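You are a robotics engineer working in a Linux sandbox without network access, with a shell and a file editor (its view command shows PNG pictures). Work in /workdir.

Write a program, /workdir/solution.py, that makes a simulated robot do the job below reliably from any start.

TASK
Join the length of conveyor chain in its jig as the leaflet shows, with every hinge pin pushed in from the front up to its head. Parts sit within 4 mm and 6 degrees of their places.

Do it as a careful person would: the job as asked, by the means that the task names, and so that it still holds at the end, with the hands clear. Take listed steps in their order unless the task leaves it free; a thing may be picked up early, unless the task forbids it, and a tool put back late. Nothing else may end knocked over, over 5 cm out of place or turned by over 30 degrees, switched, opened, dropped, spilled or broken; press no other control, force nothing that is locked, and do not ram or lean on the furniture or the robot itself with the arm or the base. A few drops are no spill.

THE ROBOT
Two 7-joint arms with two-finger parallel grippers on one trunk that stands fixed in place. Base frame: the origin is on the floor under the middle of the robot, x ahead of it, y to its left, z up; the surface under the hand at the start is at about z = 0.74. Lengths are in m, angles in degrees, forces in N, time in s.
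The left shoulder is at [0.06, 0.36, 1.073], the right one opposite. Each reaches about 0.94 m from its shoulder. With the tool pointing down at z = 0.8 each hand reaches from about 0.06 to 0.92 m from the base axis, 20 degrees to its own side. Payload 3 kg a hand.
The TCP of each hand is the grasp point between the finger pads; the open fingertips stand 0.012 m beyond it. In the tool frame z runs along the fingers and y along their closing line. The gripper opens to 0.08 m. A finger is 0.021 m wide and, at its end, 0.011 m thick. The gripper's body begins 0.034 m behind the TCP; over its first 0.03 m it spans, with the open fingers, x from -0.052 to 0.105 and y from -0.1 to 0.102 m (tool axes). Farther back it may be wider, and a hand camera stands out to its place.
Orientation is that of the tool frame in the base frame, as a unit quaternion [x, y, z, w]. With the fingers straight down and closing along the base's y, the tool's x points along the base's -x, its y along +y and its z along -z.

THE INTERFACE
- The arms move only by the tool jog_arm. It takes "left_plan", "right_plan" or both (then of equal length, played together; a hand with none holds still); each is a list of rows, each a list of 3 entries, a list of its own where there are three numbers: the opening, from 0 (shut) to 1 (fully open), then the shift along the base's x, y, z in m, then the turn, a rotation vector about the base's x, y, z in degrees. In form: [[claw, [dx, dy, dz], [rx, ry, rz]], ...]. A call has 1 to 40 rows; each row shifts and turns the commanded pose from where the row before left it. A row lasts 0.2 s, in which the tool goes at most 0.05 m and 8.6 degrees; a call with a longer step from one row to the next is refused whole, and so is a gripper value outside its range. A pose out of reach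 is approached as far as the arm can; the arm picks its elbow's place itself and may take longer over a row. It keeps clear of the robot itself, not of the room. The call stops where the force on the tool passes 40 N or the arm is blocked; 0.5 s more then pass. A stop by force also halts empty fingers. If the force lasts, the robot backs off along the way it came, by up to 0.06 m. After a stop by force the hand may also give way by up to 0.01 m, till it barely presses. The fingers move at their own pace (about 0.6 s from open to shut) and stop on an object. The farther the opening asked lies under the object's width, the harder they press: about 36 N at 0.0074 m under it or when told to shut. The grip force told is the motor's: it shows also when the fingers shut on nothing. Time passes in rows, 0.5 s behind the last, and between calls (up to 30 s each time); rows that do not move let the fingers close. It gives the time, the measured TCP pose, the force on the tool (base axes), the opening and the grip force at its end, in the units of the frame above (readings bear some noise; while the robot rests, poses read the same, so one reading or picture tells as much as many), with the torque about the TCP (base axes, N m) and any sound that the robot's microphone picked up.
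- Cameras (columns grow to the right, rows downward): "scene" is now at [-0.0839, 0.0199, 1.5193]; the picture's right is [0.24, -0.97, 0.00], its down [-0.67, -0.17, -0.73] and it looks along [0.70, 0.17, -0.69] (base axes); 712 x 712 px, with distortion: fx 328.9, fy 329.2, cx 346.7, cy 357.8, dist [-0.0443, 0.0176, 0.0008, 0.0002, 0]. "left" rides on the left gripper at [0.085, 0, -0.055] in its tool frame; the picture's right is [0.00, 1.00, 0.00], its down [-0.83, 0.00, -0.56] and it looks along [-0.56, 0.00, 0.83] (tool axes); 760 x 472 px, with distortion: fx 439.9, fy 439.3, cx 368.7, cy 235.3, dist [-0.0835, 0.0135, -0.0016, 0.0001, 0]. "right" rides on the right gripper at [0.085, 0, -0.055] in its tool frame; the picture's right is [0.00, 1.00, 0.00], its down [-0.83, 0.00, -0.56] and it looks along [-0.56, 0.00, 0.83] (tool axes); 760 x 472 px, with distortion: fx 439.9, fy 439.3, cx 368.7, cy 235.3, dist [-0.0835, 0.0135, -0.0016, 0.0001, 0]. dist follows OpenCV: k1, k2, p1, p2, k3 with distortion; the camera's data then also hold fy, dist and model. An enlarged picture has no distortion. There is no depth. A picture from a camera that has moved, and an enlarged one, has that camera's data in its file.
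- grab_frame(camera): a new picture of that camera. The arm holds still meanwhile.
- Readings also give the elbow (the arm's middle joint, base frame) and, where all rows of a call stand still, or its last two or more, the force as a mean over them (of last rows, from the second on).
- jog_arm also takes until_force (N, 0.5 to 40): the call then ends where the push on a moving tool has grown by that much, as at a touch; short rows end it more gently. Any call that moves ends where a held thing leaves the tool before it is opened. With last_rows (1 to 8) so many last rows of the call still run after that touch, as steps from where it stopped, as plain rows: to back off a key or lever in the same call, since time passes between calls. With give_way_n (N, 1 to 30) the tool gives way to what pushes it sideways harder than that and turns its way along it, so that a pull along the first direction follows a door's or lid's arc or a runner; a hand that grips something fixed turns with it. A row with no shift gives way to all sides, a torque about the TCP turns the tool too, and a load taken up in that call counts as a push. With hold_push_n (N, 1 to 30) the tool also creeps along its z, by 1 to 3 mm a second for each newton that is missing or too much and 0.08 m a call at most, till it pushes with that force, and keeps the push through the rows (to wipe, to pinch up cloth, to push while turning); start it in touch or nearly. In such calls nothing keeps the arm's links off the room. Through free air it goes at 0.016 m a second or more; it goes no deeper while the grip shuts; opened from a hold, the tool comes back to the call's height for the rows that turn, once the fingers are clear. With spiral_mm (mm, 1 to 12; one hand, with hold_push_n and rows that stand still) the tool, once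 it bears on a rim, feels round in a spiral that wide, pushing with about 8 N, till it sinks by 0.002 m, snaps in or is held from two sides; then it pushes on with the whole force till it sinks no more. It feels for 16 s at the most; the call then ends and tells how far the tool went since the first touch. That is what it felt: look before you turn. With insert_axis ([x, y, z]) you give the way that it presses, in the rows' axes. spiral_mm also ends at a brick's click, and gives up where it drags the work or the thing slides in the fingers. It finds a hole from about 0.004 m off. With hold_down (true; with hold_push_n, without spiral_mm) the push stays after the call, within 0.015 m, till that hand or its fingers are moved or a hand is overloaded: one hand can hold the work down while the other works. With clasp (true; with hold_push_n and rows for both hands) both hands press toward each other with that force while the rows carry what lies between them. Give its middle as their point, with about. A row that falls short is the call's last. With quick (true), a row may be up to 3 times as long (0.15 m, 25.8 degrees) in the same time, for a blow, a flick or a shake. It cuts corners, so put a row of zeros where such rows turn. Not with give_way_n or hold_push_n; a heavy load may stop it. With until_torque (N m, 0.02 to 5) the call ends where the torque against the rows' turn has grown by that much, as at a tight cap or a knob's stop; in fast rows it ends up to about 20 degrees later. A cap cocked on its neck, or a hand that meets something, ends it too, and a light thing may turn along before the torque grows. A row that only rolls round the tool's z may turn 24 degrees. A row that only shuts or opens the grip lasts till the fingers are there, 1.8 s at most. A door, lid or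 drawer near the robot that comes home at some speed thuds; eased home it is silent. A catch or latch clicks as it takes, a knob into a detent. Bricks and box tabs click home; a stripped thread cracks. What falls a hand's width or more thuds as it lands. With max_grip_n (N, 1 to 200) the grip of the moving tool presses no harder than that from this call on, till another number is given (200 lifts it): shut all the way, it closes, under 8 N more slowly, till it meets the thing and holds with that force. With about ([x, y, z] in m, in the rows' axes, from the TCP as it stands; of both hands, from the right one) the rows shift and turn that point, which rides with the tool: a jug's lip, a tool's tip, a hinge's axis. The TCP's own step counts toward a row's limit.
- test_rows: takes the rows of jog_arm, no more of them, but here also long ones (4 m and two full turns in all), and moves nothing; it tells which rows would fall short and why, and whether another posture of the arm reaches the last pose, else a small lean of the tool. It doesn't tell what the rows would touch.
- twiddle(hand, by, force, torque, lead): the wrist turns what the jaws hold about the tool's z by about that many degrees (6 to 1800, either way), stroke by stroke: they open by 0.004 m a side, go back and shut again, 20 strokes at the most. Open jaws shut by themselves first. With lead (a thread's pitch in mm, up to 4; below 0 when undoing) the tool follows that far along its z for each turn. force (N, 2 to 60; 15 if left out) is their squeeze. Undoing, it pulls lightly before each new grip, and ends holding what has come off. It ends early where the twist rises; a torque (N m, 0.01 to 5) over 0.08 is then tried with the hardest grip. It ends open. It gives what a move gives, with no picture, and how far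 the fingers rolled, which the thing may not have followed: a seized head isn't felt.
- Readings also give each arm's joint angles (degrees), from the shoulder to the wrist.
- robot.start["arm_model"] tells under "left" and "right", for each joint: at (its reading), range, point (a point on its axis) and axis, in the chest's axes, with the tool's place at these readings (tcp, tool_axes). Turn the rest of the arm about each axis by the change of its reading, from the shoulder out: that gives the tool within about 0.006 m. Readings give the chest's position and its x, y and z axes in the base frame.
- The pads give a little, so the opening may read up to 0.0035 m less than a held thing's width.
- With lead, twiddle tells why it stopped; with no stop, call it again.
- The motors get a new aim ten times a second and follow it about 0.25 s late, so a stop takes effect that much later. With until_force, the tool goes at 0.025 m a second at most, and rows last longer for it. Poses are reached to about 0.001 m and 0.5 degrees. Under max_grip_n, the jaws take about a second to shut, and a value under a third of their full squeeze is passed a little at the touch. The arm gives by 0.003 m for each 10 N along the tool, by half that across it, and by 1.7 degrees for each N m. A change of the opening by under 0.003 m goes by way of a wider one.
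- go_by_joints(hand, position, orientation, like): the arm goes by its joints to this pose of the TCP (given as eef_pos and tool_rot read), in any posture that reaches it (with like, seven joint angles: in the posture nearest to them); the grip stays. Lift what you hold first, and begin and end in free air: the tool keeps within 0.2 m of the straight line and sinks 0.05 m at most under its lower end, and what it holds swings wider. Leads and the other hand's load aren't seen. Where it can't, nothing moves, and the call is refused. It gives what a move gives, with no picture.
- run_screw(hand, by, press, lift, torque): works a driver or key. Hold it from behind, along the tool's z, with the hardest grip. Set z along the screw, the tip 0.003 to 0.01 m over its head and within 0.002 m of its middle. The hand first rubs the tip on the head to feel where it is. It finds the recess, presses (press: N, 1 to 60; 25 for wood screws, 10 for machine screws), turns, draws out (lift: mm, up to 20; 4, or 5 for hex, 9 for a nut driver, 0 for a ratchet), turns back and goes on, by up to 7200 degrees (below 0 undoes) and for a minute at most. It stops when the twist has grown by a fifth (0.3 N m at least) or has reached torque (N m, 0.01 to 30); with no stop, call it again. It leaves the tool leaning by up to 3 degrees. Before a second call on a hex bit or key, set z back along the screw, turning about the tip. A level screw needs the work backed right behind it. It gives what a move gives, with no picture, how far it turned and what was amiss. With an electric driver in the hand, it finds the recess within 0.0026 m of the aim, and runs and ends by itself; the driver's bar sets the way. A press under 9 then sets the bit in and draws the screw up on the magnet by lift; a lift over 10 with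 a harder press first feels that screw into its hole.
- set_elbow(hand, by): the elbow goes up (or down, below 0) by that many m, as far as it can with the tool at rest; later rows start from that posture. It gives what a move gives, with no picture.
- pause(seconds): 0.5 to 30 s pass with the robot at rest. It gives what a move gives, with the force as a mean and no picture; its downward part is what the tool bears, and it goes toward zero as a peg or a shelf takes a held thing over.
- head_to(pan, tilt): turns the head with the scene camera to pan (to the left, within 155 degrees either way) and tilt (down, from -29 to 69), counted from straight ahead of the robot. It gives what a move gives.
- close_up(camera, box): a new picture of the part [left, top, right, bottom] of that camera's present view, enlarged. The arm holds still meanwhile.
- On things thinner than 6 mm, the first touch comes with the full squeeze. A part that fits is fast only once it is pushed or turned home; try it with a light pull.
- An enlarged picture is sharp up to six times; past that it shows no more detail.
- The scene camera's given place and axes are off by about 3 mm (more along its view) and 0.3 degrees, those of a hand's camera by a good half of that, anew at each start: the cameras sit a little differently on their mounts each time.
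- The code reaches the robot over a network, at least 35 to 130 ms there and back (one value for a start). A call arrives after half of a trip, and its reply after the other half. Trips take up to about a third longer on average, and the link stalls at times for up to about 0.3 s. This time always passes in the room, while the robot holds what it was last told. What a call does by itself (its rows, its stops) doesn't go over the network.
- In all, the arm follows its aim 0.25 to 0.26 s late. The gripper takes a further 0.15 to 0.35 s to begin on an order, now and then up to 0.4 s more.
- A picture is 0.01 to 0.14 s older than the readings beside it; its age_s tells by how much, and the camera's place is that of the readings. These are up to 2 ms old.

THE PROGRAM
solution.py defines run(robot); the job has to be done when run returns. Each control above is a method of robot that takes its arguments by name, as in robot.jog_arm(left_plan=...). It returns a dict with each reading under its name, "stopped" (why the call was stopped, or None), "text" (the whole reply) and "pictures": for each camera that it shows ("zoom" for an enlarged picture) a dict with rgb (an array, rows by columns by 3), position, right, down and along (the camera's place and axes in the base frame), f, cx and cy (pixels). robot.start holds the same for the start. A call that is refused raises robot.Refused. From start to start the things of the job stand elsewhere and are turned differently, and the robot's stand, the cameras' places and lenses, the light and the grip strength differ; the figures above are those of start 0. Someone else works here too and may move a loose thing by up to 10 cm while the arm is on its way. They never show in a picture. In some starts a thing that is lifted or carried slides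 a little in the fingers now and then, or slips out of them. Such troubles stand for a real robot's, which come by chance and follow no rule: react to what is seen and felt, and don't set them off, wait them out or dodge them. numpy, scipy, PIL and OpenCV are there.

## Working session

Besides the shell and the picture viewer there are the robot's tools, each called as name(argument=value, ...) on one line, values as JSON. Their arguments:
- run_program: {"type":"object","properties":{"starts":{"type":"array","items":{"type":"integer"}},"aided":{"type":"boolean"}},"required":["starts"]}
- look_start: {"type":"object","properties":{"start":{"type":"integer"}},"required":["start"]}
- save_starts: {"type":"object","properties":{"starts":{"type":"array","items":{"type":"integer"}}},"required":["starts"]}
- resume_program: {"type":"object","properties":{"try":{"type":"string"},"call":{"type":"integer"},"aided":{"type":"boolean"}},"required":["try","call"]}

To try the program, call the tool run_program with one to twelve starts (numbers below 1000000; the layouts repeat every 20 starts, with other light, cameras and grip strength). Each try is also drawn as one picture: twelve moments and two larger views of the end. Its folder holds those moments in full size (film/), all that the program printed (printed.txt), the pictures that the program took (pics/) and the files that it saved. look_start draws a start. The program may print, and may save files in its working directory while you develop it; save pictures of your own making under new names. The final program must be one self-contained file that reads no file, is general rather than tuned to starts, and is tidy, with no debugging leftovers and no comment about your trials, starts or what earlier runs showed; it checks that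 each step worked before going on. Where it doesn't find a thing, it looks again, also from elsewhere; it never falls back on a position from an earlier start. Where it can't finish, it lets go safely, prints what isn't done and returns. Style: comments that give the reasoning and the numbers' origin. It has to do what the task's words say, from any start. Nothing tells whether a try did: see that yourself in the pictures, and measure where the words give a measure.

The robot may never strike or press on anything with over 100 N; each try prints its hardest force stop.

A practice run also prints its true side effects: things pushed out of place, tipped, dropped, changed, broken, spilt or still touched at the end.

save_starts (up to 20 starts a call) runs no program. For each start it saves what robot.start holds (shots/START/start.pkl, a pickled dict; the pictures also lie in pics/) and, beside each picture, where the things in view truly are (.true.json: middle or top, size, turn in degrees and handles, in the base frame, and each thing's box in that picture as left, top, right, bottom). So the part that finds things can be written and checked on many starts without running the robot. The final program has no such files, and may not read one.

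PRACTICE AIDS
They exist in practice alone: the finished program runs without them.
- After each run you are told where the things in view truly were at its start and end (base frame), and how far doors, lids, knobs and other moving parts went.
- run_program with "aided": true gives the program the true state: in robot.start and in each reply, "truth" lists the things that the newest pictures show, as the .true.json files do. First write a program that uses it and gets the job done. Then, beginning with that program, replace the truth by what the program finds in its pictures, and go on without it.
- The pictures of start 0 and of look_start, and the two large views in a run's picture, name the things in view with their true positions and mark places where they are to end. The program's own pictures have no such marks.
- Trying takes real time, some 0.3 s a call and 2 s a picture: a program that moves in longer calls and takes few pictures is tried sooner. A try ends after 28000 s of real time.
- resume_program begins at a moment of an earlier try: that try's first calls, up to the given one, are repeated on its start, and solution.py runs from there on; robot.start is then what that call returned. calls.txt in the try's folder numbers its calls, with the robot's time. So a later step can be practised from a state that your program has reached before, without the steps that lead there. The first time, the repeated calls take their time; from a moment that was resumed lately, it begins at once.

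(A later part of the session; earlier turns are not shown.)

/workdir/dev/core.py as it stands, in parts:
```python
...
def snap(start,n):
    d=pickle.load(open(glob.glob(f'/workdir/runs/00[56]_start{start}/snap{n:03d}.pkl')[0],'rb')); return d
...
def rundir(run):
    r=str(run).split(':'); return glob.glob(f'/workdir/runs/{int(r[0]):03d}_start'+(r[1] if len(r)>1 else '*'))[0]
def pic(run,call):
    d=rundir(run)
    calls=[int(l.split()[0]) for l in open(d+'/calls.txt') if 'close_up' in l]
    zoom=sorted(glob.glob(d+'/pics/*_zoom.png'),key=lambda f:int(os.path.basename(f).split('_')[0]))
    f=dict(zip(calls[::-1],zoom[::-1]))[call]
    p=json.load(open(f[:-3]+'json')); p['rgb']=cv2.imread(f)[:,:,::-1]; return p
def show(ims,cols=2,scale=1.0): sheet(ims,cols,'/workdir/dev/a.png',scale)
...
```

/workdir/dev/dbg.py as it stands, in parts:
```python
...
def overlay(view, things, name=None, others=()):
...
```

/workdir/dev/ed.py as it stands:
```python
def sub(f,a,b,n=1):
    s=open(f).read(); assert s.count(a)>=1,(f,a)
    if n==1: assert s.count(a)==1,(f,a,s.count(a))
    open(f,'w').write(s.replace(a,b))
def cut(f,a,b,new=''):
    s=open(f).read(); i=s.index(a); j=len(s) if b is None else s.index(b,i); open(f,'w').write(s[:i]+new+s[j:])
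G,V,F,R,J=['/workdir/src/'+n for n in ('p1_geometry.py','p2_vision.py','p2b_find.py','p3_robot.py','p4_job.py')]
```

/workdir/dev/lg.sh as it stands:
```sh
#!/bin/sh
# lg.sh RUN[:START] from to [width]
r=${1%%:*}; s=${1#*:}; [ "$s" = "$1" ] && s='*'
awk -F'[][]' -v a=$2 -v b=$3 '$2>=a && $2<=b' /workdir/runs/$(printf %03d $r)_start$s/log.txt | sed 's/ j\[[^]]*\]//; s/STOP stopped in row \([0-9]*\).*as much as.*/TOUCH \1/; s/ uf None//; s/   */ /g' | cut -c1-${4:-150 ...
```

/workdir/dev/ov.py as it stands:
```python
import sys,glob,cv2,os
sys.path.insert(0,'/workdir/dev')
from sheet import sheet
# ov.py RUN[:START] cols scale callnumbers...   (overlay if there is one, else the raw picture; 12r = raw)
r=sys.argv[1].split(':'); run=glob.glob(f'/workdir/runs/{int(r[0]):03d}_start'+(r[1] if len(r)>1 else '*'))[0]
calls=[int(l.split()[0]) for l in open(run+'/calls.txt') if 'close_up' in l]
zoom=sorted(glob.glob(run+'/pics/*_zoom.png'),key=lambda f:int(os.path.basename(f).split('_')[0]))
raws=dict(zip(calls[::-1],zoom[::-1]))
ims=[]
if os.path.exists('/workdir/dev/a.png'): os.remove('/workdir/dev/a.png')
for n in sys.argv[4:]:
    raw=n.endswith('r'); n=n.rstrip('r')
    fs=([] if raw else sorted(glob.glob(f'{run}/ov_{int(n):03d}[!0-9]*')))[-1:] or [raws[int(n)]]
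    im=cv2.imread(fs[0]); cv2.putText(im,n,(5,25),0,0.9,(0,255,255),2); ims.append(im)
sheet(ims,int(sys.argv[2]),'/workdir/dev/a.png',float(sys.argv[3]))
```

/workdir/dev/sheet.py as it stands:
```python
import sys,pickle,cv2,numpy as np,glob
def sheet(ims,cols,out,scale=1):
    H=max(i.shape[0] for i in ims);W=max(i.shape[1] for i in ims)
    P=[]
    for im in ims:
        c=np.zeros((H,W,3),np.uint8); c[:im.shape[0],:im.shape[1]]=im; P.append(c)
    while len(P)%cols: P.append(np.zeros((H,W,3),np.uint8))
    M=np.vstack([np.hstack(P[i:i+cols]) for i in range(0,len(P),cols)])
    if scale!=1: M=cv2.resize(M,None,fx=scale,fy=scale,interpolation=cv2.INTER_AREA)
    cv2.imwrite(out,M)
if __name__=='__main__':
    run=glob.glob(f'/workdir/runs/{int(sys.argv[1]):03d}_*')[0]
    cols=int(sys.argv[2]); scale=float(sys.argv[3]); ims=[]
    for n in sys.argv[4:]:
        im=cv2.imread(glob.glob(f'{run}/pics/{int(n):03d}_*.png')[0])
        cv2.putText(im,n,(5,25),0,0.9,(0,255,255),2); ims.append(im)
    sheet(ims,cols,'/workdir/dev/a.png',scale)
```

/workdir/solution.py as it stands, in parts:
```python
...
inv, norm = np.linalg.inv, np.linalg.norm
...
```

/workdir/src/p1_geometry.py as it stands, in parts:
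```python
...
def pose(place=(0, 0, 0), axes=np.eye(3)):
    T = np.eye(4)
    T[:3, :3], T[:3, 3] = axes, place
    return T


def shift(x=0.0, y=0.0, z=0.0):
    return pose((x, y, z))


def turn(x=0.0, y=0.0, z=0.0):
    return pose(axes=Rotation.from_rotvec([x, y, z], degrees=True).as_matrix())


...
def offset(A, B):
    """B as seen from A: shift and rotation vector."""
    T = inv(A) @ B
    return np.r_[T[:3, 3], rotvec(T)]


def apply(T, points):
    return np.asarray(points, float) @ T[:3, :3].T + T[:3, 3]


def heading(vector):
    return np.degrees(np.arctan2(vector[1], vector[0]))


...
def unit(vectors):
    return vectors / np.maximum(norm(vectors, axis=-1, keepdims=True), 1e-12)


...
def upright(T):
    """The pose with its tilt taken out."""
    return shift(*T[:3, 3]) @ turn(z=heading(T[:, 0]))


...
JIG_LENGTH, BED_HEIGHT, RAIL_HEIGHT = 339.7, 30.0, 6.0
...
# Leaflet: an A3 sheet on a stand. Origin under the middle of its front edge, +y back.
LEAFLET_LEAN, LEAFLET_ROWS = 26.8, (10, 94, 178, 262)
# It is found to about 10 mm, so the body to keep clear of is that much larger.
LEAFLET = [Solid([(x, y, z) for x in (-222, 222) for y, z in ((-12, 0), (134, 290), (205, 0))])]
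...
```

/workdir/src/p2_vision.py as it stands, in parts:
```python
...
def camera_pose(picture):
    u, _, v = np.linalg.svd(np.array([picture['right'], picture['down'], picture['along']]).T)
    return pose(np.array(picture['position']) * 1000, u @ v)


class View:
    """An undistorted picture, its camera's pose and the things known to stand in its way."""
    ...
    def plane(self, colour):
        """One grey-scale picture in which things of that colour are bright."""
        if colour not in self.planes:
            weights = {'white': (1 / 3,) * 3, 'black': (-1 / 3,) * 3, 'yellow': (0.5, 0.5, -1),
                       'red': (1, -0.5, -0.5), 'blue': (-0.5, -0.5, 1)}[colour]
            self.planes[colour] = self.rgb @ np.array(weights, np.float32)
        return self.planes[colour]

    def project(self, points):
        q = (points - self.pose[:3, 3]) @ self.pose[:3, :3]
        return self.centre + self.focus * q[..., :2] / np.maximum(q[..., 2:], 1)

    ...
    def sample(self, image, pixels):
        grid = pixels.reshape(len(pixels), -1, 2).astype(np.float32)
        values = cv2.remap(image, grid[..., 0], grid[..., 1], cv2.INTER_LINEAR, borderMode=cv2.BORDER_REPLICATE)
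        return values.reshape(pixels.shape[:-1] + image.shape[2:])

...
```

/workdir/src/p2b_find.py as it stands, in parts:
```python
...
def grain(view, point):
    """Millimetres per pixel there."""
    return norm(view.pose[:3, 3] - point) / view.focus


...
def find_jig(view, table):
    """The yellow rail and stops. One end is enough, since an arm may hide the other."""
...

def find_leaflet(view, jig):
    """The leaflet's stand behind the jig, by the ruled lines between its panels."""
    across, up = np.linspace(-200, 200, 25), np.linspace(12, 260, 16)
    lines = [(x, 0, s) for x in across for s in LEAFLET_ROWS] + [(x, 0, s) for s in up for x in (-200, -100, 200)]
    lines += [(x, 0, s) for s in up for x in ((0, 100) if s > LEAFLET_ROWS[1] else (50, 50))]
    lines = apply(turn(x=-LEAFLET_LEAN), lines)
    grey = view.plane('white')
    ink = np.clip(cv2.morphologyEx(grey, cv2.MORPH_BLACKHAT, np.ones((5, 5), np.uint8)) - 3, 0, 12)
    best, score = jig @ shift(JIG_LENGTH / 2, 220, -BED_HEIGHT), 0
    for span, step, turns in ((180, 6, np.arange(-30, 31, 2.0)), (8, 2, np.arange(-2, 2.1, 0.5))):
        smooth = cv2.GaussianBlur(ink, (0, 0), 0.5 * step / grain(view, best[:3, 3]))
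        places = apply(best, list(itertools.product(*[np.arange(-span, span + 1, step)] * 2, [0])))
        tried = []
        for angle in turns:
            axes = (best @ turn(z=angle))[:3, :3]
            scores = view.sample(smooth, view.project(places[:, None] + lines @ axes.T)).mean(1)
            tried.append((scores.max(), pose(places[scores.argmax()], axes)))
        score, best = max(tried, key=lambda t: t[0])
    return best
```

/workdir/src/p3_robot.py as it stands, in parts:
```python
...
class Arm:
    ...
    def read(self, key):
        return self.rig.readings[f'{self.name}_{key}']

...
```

View /workdir/dev/a.png

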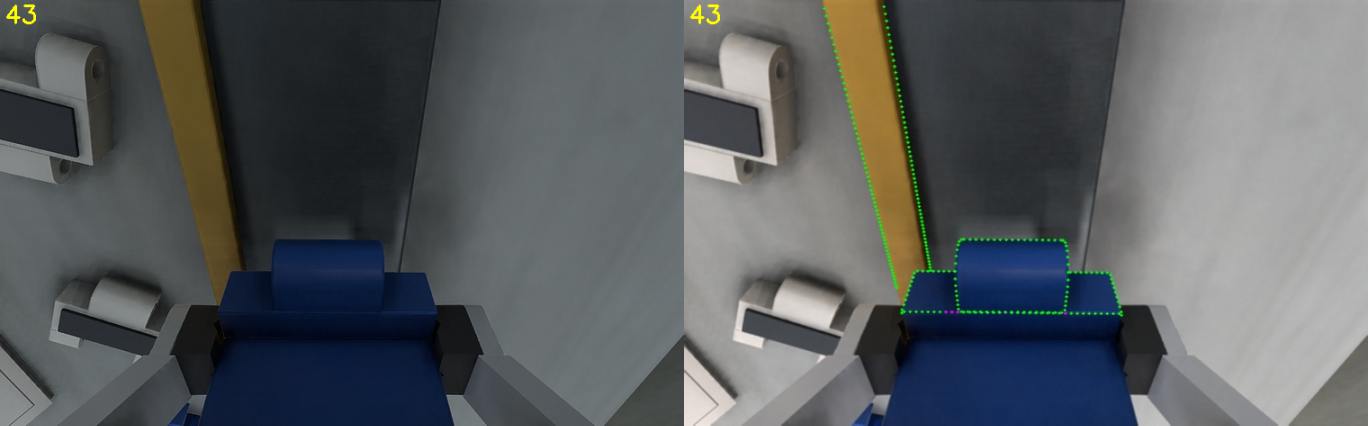

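```bash
cd /workdir && dev/lg.sh 19:45 0 14 170 | cut -c1-330; cat > dev/t_lf.py <<'E'
exec(open('/workdir/dev/core.py').read())
run=sys.argv[1]
calls=[int(l.split()[0]) for l in open(rundir(run)+'/calls.txt') if 'close_up' in l]
print(calls[:8])
v=[View(p:=pic(run,c),camera_pose(p)) for c in calls[:3]]
seen=upright(find_jig(v[1],740)); lf=find_leaflet(v[2],seen)
print(seen[:3,3],heading(seen[:,0]),lf[:3,3],heading(lf[:,0]), 'middle',apply(lf,(0,100,133)))
ims=[]
for w in (v[2],):
    im=overlay(w,[])
    for e in LEAFLET[0].edges:
        a,b=w.project(apply(lf,e[:2])).astype(int); cv2.line(im,tuple(a.tolist()),tuple(b.tolist()),(0,0,255),1)
    ims.append(im)
ims.append(pic(run,335)['rgb'][:,:,::-1].copy())
show(ims,2,0.95)
E
python3 dev/t_lf.py 19:45; python3 - <<'E'
import json,glob
for f in sorted(glob.glob('/workdir/shots/5/pics/*.true.json')):
    for t in json.load(open(f))['things']:
        if 'link' not in t['name'] and 'pin' not in t['name']: print(t)
E
```

```text
[0] RECOVER
[0] SURVEY
[1] t3 l SWING -> [ 261. 728.1 1072.8] like [-61, 10, 0, 115, 0, 60, 0] 
[2] t6 r SWING -> [ 337.3 -675.4 1072.9] like [-49, 10, 0, 115, 0, 60, 0] 
[7] t14 l SWING -> [ 532.8 189.3 1072.8] like [20, 10, 0, 115, 0, 60, -160] 
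[8] t16 l rows 8 d[ -0.2 0.7 -206. ] -> [532.4 191.3 867.6] F[ 0.3 -0.2 -0.6] w79.8 
[9] calibrate fit black match 1.00 off [ 0.75 -0.82 -1.07 0.05 -0. -0.04]
[11] t20 l rows 10 d[ 51.8 -21. -70.9] -> [583.1 169.2 794.4] F[0.7 0. 0.9] w0.1 
[12] t23 l rows 24 d[ 0. 0. -28.] uf 3 -> [585.3 169. 781.8] F[ 0.2 -0.3 0.7] w0.1 TOUCH 14
[12] calibrated left cam [0.84 0.02 1.31 0. 0.02 0.07] jig [614.27 219.16 769.8 ] [-3.67 -2.88 -0.14 -0. -0. -0.09]
[13] t26 l rows 11 d[-17. 6.2 291. ] -> [ 567.4 174.3 1071.5] F[ 0.3 0. -0.1] w0.1 
[14] t31 l SWING -> [ 261.2 728.4 1072.7] like [-61, 10, 0, 115, 0, 60, 0] 
[4, 5, 6, 9, 10, 15, 16, 19]
[617.17 215.51 769.94] -89.65644528448762 [872.12  59.32 739.94] -93.15644528448762 middle [971.97  53.82 872.94]
{'name': 'chain leaflet', 'centre': [0.894, 0.056, 0.873], 'size': [0.42, 0.193, 0.265], 'yaw': -95.0, 'tilt': 0, 'foot_top_z': [0.74, 1.005], 'box': [4, 300, 419, 495]}
{'name': 'chain leaflet', 'centre': [0.894, 0.056, 0.873], 'size': [0.42, 0.193, 0.265], 'yaw': -95.0, 'tilt': 0, 'foot_top_z': [0.74, 1.005], 'box': [347, 300, 765, 496]}
{'name': 'chain leaflet', 'centre': [0.894, 0.056, 0.873], 'size': [0.42, 0.193, 0.265], 'yaw': -95.0, 'tilt': 0, 'foot_top_z': [0.74, 1.005], 'box': [297, 223, 423, 331]}
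```

View /workdir/dev/a.png

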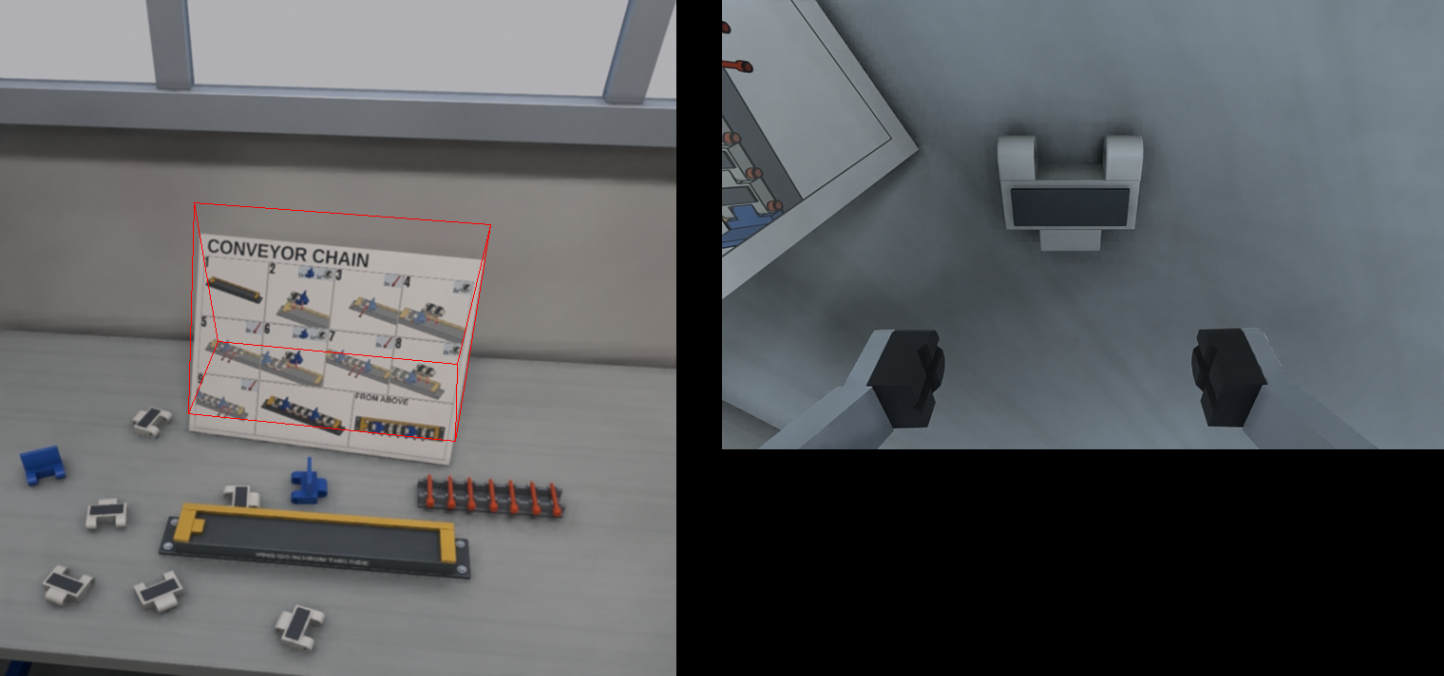

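```bash
cd /workdir && ls runs | tr '\n' ' '; ls runs/005_start20/ runs/005_start20/pics | head -30; cat dev/layouts.pkl | wc -c; grep -l find_leaflet dev/*.py
```

```text
002_start1 003_start1 004_start1 005_start20 005_start21 005_start22 005_start23 005_start24 005_start25 005_start26 005_start27 005_start28 005_start29 006_start30 006_start31 006_start32 006_start33 006_start34 006_start35 006_start36 006_start37 006_start38 006_start39 007_start1 008_start1 009_start1 010_start1 011_start1 012_start1 013_start1 014_start1 015_start1 016_start1 017_start1 018_start1 019_start42 019_start45 019_start47 019_start52 runs/005_start20/:
calls.txt
film
film.png
pics
printed.txt
snap001.pkl
snap002.pkl
snap003.pkl
snap004.pkl
snap005.pkl
snap006.pkl
solution.py

runs/005_start20/pics:
000_left.json
000_left.png
000_right.json
000_right.png
000_scene.json
000_scene.png
001_zoom.json
001_zoom.png
005_zoom.json
005_zoom.png
006_zoom.json
006_zoom.png
007_zoom.json
007_zoom.png
008_zoom.json
50111
dev/solution_015.py
dev/t_find.py
dev/t_lf.py
```

```bash
cd /workdir && cat dev/t_find.py | head -60; sed -n '/def run/,$p' runs/005_start20/solution.py | head -40; python3 - <<'E'
import pickle
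lay=pickle.load(open('/workdir/dev/layouts.pkl','rb'))
import numpy as np
for s,(jig,lf,tr) in sorted(lay.items()):
    t=[t for t in tr if 'leaflet' in t['name']]
    T=np.linalg.inv(jig)@lf
    print(s,T[:2,3].round(),round(np.degrees(np.arctan2(T[1,0],T[0,0]))), t and (t[0]['centre'],t[0]['yaw']), (np.linalg.inv(lf)@np.r_[np.array(t[0]['centre'])*1000,1]).round() if t else '', round(np.degrees(np.arctan2(lf[1,0],lf[0,0]))))
E
```

```text
exec(open('/workdir/dev/core.py').read())
import time
out={}
for s in [int(a) for a in sys.argv[1:]] or range(20,40):
    t0=time.time(); tr=truth(s)
    jig=find_jig(View(snap(s,2)['pic']),740)
    if jig is None: print(s,'no jig'); continue
    j2=find_jig(View(snap(s,3)['pic']),740)
    pins=np.array([t['centre'] for t in tr if 'pin' in t['name']])*1000
    line=f'{s} jig {jig[:3,3].round()} {heading(jig[:,0]):.1f} d{offset(jig,j2)[:3].round(1) if j2 is not None else None} rack {apply(inv(jig),pins.mean(0)).round()}'
    if j2 is not None: jig=j2
    wanted=lambda T: apart(T,jig@shift(170))<700
    for ns in ((3,),(4,5)):
        L=[];P=[]
        for n in ns:
            v=View(snap(s,n)['pic']); L+=find_plain(v,740,wanted)+find_flights(v,740,wanted); P+=find_pins(v,763,wanted)
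        th=distinct(L,30)+distinct(P,10); ok=[];miss=[];used=set()
        for t in tr:
            if 'leaf' in t['name']: continue
            c=np.array(t['centre'])*1000; m=min(th,key=lambda x:norm(x.middle-c)); d=norm(m.middle-c)
            if d<15: used.add(id(m)); ok.append((d,abs(wrap(heading(m.pose[:,0])-t['yaw'])),m.match))
            else: miss.append(t['name'][0])
        ok=np.array(ok)
        line+=f' | maxd {ok[:,0].max():.0f} yaw {ok[ok[:,1]<90,1].max():.0f} flips {(ok[:,1]>90).sum()} minq {ok[:,2].min():.2f} miss {"".join(miss)} false {[(x.part.colour,round(float(x.match),2)) for x in th if id(x) not in used]}'
    lf,sc=find_leaflet(View(snap(s,6)['pic']),jig); lf3,sc3=find_leaflet(View(snap(s,3)['pic']),jig)
    T=[t for t in tr if 'leaf' in t['name']]
    line+=f'\n     leaf {offset(jig,lf)[[0,1,5]].round()} {sc:.1f} {sc3:.1f} {offset(lf,lf3)[[0,1,5]].round()}'+(str(offset(lf,shift(*np.array(T[0]["centre"])*1000)@turn(z=T[0]["yaw"])@shift(y=-96.5))[[0,1,5]].round()) if T else '')
    out[s]=(jig,lf,tr)
    print(line,round(time.time()-t0,1))
if len(out)>15: pickle.dump(out,open('/workdir/dev/layouts.pkl','wb'))
def run(robot):
    b=Bot(robot)
    pan=robot.start['head pan, tilt'][0]
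    b.snap('scene',[0,0,712,712])
    for h,sg in (('left',1),('right',-1)):
        a=pan+sg*55
        p=np.array([0.06,sg*0.36,1.08])+rz(a)@[0.42,0,0]
        b.move(h,p,rz(a)@DOWN)
    pic=b.snap('scene',[0,0,712,712])
    s=robot.start['pictures']['scene']
    pins=np.array([t['centre'] for t in robot.start['truth'] if t['name']=='hinge pin'])
    yaw=[t['yaw'] for t in robot.start['truth'] if t['name']=='hinge pin'][0]+90
    c=pins.mean(0)+rz(yaw)@[-0.117,0.25,0]
    def bx(P):
        q=(P-s['position'])@np.array([s['right'],s['down'],s['along']]).T
        uv=q[:,:2]/q[:,2:]*s['f']+[s['cx'],s['cy']]
        return np.clip(np.r_[uv.min(0),uv.max(0)],0,712)
    for lo,hi in (((-0.25,-0.4,-0.02),(0.4,0.6,0.0)),((-0.25,0,-0.02),(0.35,0.6,0.0)),((-0.25,-0.4,-0.02),(0.35,0.2,0.0)),((0.2,-0.3,-0.02),(0.4,0.3,0.27))):
        P=np.array([c+rz(yaw)@[x,y,z] for x in (lo[0],hi[0]) for y in (lo[1],hi[1]) for z in (lo[2],hi[2])])
        b.snap('scene',bx(P))
20 [133. 200.] 1 []  -89
21 [215. 190.] 13 []  -76
22 [127. 236.] 3 []  -87
23 [159. 238.] -4 []  -94
24 [150. 208.] -11 ([0.915, -0.049, 0.873], -101.0) [ -5.  98. 126.   1.] -101
25 [152. 186.] -7 []  -97
26 [254. 226.] 11 ([0.883, -0.118, 0.873], -79.0) [ -7.  94. 126.   1.] -79
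27 [261. 158.] 0 []  -91
28 [219. 246.] 0 ([0.849, 0.0, 0.873], -89.0) [ -3.  94. 130.   1.] -90
29 [309. 184.] 5 ([0.843, -0.032, 0.873], -85.0) [  3. 100. 130.   1.] -84
30 [195. 212.] -2 ([0.815, -0.08, 0.873], -91.0) [  2.  95. 132.   1.] -92
31 [173. 228.] -6 []  -95
32 [141. 166.] 2 []  -133
33 [251. 218.] 2 ([0.872, -0.03, 0.873], -88.0) [ -6.  91. 129.   1.] -88
34 [259. 228.] 1 ([0.885, -0.039, 0.873], -87.0) [  6.  96. 128.   1.] -89
35 [241. 226.] 4 []  -86
36 [247. 234.] 6 []  -85
37 [ 63. 192.] 0 ([0.841, 0.106, 0.873], -89.0) [ -0.  89. 133.   1.] -90
38 [240. 216.] -13 ([0.872, -0.141, 0.873], -101.0) [ -1. 107. 128.   1.] -102
39 [257. 196.] -5 []  -95
```

```bash
cd /workdir && cat > dev/t_lf2.py <<'E'
exec(open('/workdir/dev/core.py').read())
lay=pickle.load(open('/workdir/dev/layouts.pkl','rb'))
xs,ss=np.meshgrid(np.arange(-250,250,0.5),np.arange(330,-40,-0.5))
P=apply(turn(x=-LEAFLET_LEAN),np.stack([xs,0*xs,ss],-1))
acc=[]
for s,(jig,lf,tr) in lay.items():
    p=snap(s,6)['pic']; v=View(p,camera_pose(p)); im=v.sample(v.rgb,v.project(apply(lf,P))); acc.append(im/np.percentile(im[100:600,100:900],80)*220)
m=np.median(acc,0); np.save('/workdir/dev/leaf.npy',m)
im=np.clip(m[:,:,::-1],0,255).astype(np.uint8).copy()
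for x in range(-200,201,50): cv2.putText(im,str(x),((x+250)*2-10,735),0,0.45,(0,0,255)); cv2.line(im,((x+250)*2,700),((x+250)*2,720),(0,0,255))
for s in range(0,301,50): cv2.putText(im,str(s),(2,(330-s)*2+4),0,0.45,(0,0,255)); cv2.line(im,(35,(330-s)*2),(60,(330-s)*2),(0,0,255))
cv2.imwrite('/workdir/dev/a.png',im)
E
python3 dev/t_lf2.py
```

```text
(no output)
```

View /workdir/dev/a.png

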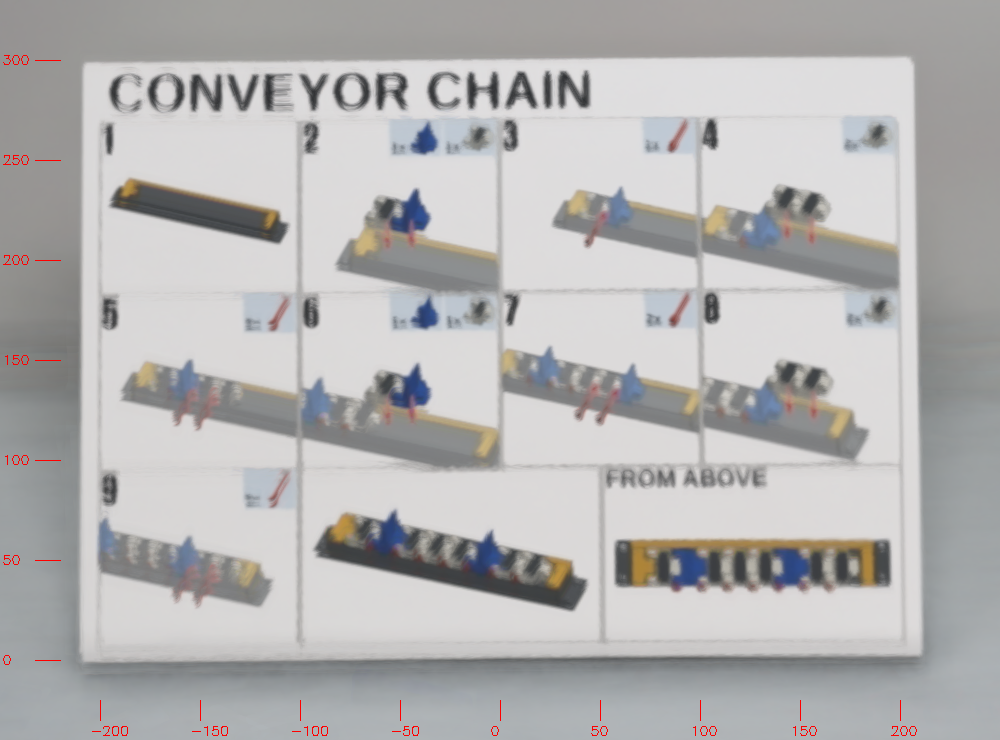

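```bash
cd /workdir && cat > dev/t_lf2.py <<'E'
exec(open('/workdir/dev/core.py').read())
lay=pickle.load(open('/workdir/dev/layouts.pkl','rb'))
xs,ss=np.meshgrid(np.arange(-250,250,0.5),np.arange(330,-40,-0.5))
P=apply(turn(x=-LEAFLET_LEAN),np.stack([xs,0*xs,ss],-1))
acc=[]
for s,(jig,lf,tr) in lay.items():
    t=[t for t in tr if 'leaflet' in t['name']]
    if not t: continue
    lf=shift(*np.array(t[0]['centre'][:2])*1000,740)@turn(z=t[0]['yaw'])@shift(y=-96.5)
    p=snap(s,6)['pic']; v=View(p,camera_pose(p)); im=v.sample(v.rgb,v.project(apply(lf,P))); acc.append(im/np.percentile(im[100:600,100:900],80)*220)
m=np.mean(acc,0)
im=np.clip(m[:,:,::-1],0,255).astype(np.uint8).copy()
for x in range(-200,201,50): cv2.putText(im,str(x),((x+250)*2-10,735),0,0.45,(0,0,255)); cv2.line(im,((x+250)*2,700),((x+250)*2,720),(0,0,255))
for s in range(0,301,50): cv2.putText(im,str(s),(2,(330-s)*2+4),0,0.45,(0,0,255)); cv2.line(im,(35,(330-s)*2),(60,(330-s)*2),(0,0,255))
for L,c in ((LEAFLET_INK,(0,0,255)),(LEAFLET_BLANK,(0,160,0))):
    for a,b,c2,d in L: cv2.line(im,((a+250)*2,(330-b)*2),((c2+250)*2,(330-d)*2),c)
cv2.imwrite('/workdir/dev/a.png',im)
E
cat > /tmp/e.py <<'E'
exec(open('/workdir/dev/ed.py').read())
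sub(G, '''LEAFLET_LEAN, LEAFLET_ROWS = 26.8, (10, 94, 178, 262)
''', '''LEAFLET_LEAN = 26.8
# Strokes on the sheet (across and up, from and to) along its title and drawings, and over blank paper.
LEAFLET_INK = [(-195, 280, 42, 280), (-190, 227, -110, 211), (-75, 198, -5, 188), (-62, 222, -38, 220), (30, 219, 195, 192),
               (-185, 135, -5, 103), (3, 143, 178, 107), (-195, 54, -120, 35), (-88, 57, 38, 32), (60, 47, 193, 47)]
LEAFLET_BLANK = [(58, 282, 200, 282), (-185, 252, -60, 252), (-195, 192, -95, 192), (-180, 165, -60, 165), (15, 168, 165, 168),
                 (-195, 100, -105, 100), (-90, 82, 45, 82), (60, 71, 200, 71), (-195, 13, 200, 13), (15, 250, 165, 250),
                 (-206, 70, -206, 270), (206, 10, 206, 270), (-104, 20, -104, 90), (50, 20, 50, 80)]
''')
cut(F, "def find_leaflet(", "\0", '') if False else None
s=open(F).read(); i=s.index('def find_leaflet(')
open(F,'w').write(s[:i]+'''def find_leaflet(view, jig):
    """The leaflet's stand behind the jig: where the picture's light and dark agree best with the sheet's."""
    strokes = [(shade, np.linspace((a, 0, b), (c, 0, d), int(np.hypot(c - a, d - b) // 16) + 2))
               for shade, lines in ((-1.0, LEAFLET_INK), (1.0, LEAFLET_BLANK)) for a, b, c, d in lines]
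    points = apply(turn(x=-LEAFLET_LEAN), np.concatenate([stroke for _, stroke in strokes]))
    shades = np.concatenate([np.full(len(stroke), shade) for shade, stroke in strokes])
    best, score = jig @ shift(JIG_LENGTH / 2, 220, -BED_HEIGHT), 0
    for span, step, turns in ((198, 9, np.arange(-30, 31, 3.0)), (14, 2, np.arange(-3, 3.1, 0.5))):
        smooth = cv2.GaussianBlur(view.plane('white'), (0, 0), (2 + step / 3) / grain(view, best[:3, 3]))
        places = apply(best, list(itertools.product(*[np.arange(-span, span + 1, step)] * 2, [0])))
        tried = []
        for angle in turns:
            axes = (best @ turn(z=angle))[:3, :3]
            grey = view.sample(smooth, view.project(places[:, None] + points @ axes.T))
            scores = unit(grey - grey.mean(1, keepdims=True)) @ unit(shades - shades.mean())
            tried.append((scores.max(), pose(places[scores.argmax()], axes)))
        score, best = max(tried, key=lambda t: t[0])
    print('score', round(score, 2), end=' ')
    return best if score > 0.55 else None
''')
E
python3 /tmp/e.py; python3 dev/t_lf2.py; cat > dev/t_lf3.py <<'E'
exec(open('/workdir/dev/core.py').read())
lay=pickle.load(open('/workdir/dev/layouts.pkl','rb'))
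def tru(s):
    for f in glob.glob(f'/workdir/shots/{s%20}/pics/*.true.json'):
        for t in json.load(open(f))['things']:
            if 'leaf' in t['name']: return t
    t=[t for t in lay[s%20+20][2] if 'leaflet' in t['name']]
    return t[0] if t else None
def rep(s,v,jig):
    lf=find_leaflet(v,jig); t=tru(s)
    print(s,None if lf is None else (offset(jig,lf)[[0,1,5]].round(), offset(shift(*np.array(t['centre'][:2])*1000,740)@turn(z=t['yaw'])@shift(y=-96.5),lf)[[0,1,2,5]].round() if t else ''))
for s,(jig,lf,tr) in lay.items():
    p=snap(s,6)['pic']; rep(s,View(p,camera_pose(p)),upright(jig))
for s in (42,45,47,52):
    v=[View(p:=pic(f'19:{s}',c),camera_pose(p)) for c in (5,6)]
    rep(s,v[1],upright(find_jig(v[0],740)))
E
python3 dev/t_lf3.py;  python3 dev/t_lf2.py
```

```text
score 0.93 20 (array([132., 205.,   1.]), '')
score 0.93 21 (array([213., 193.,  12.]), '')
score 0.92 22 (array([123., 238.,   1.]), array([-4.,  5.,  4., -3.]))
score 0.93 23 (array([157., 241.,  -6.]), '')
score 0.93 24 (array([149., 215., -13.]), array([ 2.,  4.,  7., -2.]))
score 0.93 25 (array([150., 191.,  -8.]), array([-4.,  7.,  5., -4.]))
score 0.93 26 (array([254., 232.,  10.]), array([ 8.,  9.,  7., -1.]))
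score 0.92 27 (array([260., 162.,  -1.]), '')
score 0.92 28 (array([222., 243.,   2.]), array([ 5., -0.,  3.,  1.]))
score 0.93 29 (array([309., 187.,   5.]), array([-3.,  0.,  3., -0.]))
score 0.91 30 (array([195., 213.,  -3.]), array([-3.,  3.,  1., -2.]))
score 0.93 31 (array([171., 225.,  -8.]), '')
score 0.93 32 (array([139., 169.,   1.]), array([-3., -3.,  1., -2.]))
score 0.93 33 (array([251., 216.,   2.]), array([ 6.,  3.,  4., -1.]))
score 0.92 34 (array([260., 228.,   2.]), array([-9.,  1.,  5., -1.]))
score 0.93 35 (array([240., 230.,   3.]), '')
score 0.93 36 (array([250., 232.,   7.]), '')
score 0.93 37 (array([ 62., 186.,  -2.]), array([-3.,  2., -0., -3.]))
score 0.93 38 (array([238., 221., -15.]), array([-4., -6.,  5., -3.]))
score 0.91 39 (array([252., 207.,  -6.]), '')
score 0.93 42 (array([123., 240.,   0.]), array([ 1.,  8., -3., -3.]))
score 0.93 45 (array([151., 196.,  -8.]), array([-2., 16., -0., -3.]))
score 0.55 47 None
score 0.82 52 (array([138., 173.,   1.]), array([-8.,  9.,  6., -2.]))
```

View /workdir/dev/a.png

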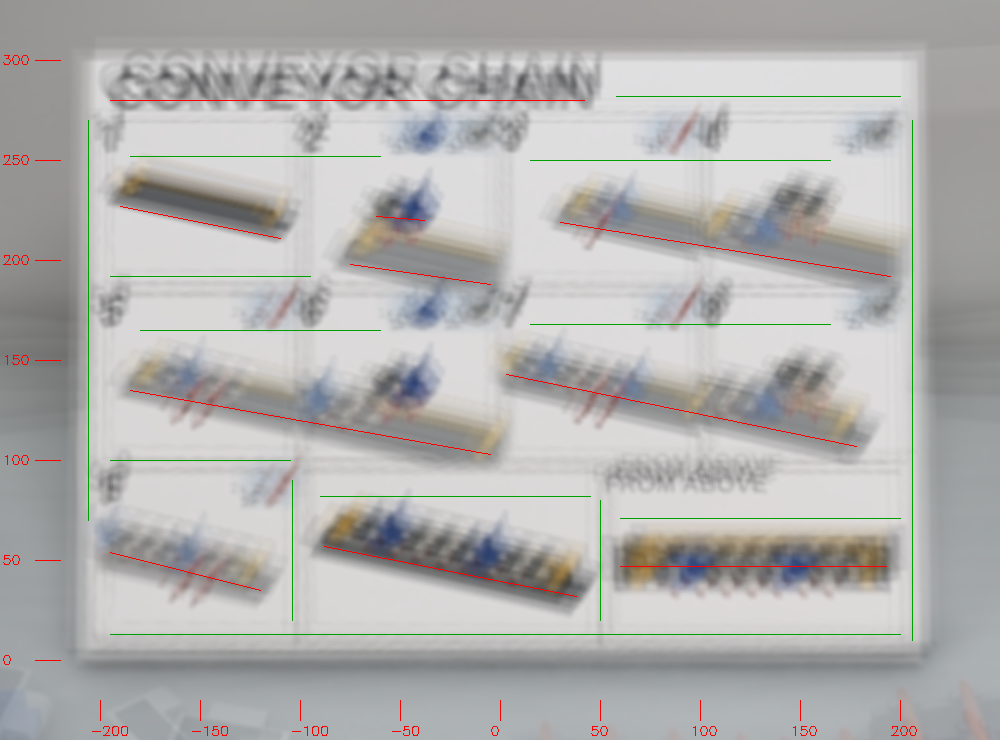

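```bash
cd /workdir && cat > /tmp/e.py <<'E'
exec(open('/workdir/dev/ed.py').read())
cut(G, "LEAFLET_INK = ", "# It is found", '''LEAFLET_INK = [(-192, 287, 42, 287), (-188, 234, -110, 219), (-73, 204, -5, 194), (-62, 225, -38, 223), (32, 224, 195, 197),
               (-183, 141, -5, 106), (3, 148, 178, 111), (-195, 58, -120, 40), (-86, 64, 38, 36), (62, 50, 193, 50)]
LEAFLET_BLANK = [(60, 287, 200, 287), (-185, 256, -60, 256), (-195, 198, -95, 198), (-180, 168, -60, 168), (18, 172, 165, 172),
                 (-195, 105, -105, 105), (-90, 88, 45, 88), (62, 75, 200, 75), (-195, 16, 200, 16), (18, 254, 165, 254),
                 (-206, 75, -206, 270), (206, 10, 206, 270), (-104, 22, -104, 90), (52, 22, 52, 80)]
''')
E
python3 /tmp/e.py; python3 dev/t_lf3.py; grep -n close_up runs/019_start47/calls.txt | head -5; python3 dev/ov.py 19:47 2 0.8 5r 6r; cp dev/a.png /tmp/a1.png; python3 dev/ov.py 19:52 2 0.8 5r 6r; python3 -c "
import cv2,numpy as np
a=cv2.imread('/tmp/a1.png');b=cv2.imread('/workdir/dev/a.png');w=max(a.shape[1],b.shape[1])
cv2.imwrite('/workdir/dev/a.png',np.vstack([np.pad(x,((0,0),(0,w-x.shape[1]),(0,0))) for x in (a,b)]))"
```

```text
score 0.93 20 (array([132., 198.,  -0.]), '')
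score 0.93 21 (array([218., 190.,  14.]), '')
score 0.92 22 (array([125., 229.,   1.]), array([-3., -4.,  4., -2.]))
score 0.92 23 (array([159., 232.,  -5.]), '')
score 0.93 24 (array([149., 206., -12.]), array([ 4., -5.,  7., -1.]))
score 0.92 25 (array([152., 184.,  -7.]), array([-1., -0.,  5., -2.]))
score 0.93 26 (array([254., 221.,  12.]), array([ 6., -2.,  7.,  0.]))
score 0.92 27 (array([264., 155.,   0.]), '')
score 0.92 28 (array([222., 240.,   2.]), array([ 4., -3.,  3.,  1.]))
score 0.93 29 (array([311., 184.,   6.]), array([-1., -3.,  3.,  1.]))
score 0.91 30 (array([199., 208.,  -1.]), array([ 1., -2.,  1.,  1.]))
score 0.91 31 (array([174., 218.,  -6.]), '')
score 0.93 32 (array([139., 162.,   1.]), array([ -4., -10.,   1.,  -2.]))
score 0.92 33 (array([253., 213.,   3.]), array([7., 0., 4., 0.]))
score 0.92 34 (array([262., 227.,   3.]), array([-7., -0.,  5., -0.]))
score 0.93 35 (array([242., 227.,   4.]), '')
score 0.93 36 (array([251., 227.,   8.]), '')
score 0.92 37 (array([ 62., 178.,  -1.]), array([-3., -6., -0., -2.]))
score 0.92 38 (array([241., 214., -12.]), array([ -0., -12.,   5.,  -1.]))
score 0.94 39 (array([254., 194.,  -5.]), '')
score 0.93 42 (array([125., 229.,   1.]), array([ 3., -3., -3., -2.]))
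score 0.93 45 (array([153., 187.,  -7.]), array([ 0.,  7., -0., -2.]))
score 0.55 47 (array([264., 151.,   1.]), '')
score 0.83 52 (array([140., 164.,   1.]), array([-6., -0.,  6., -2.]))
5:5 9.0 s close_up
6:6 9.4 s close_up
7:7 9.7 s close_up
10:10 18.9 s close_up
11:11 19.1 s close_up
```

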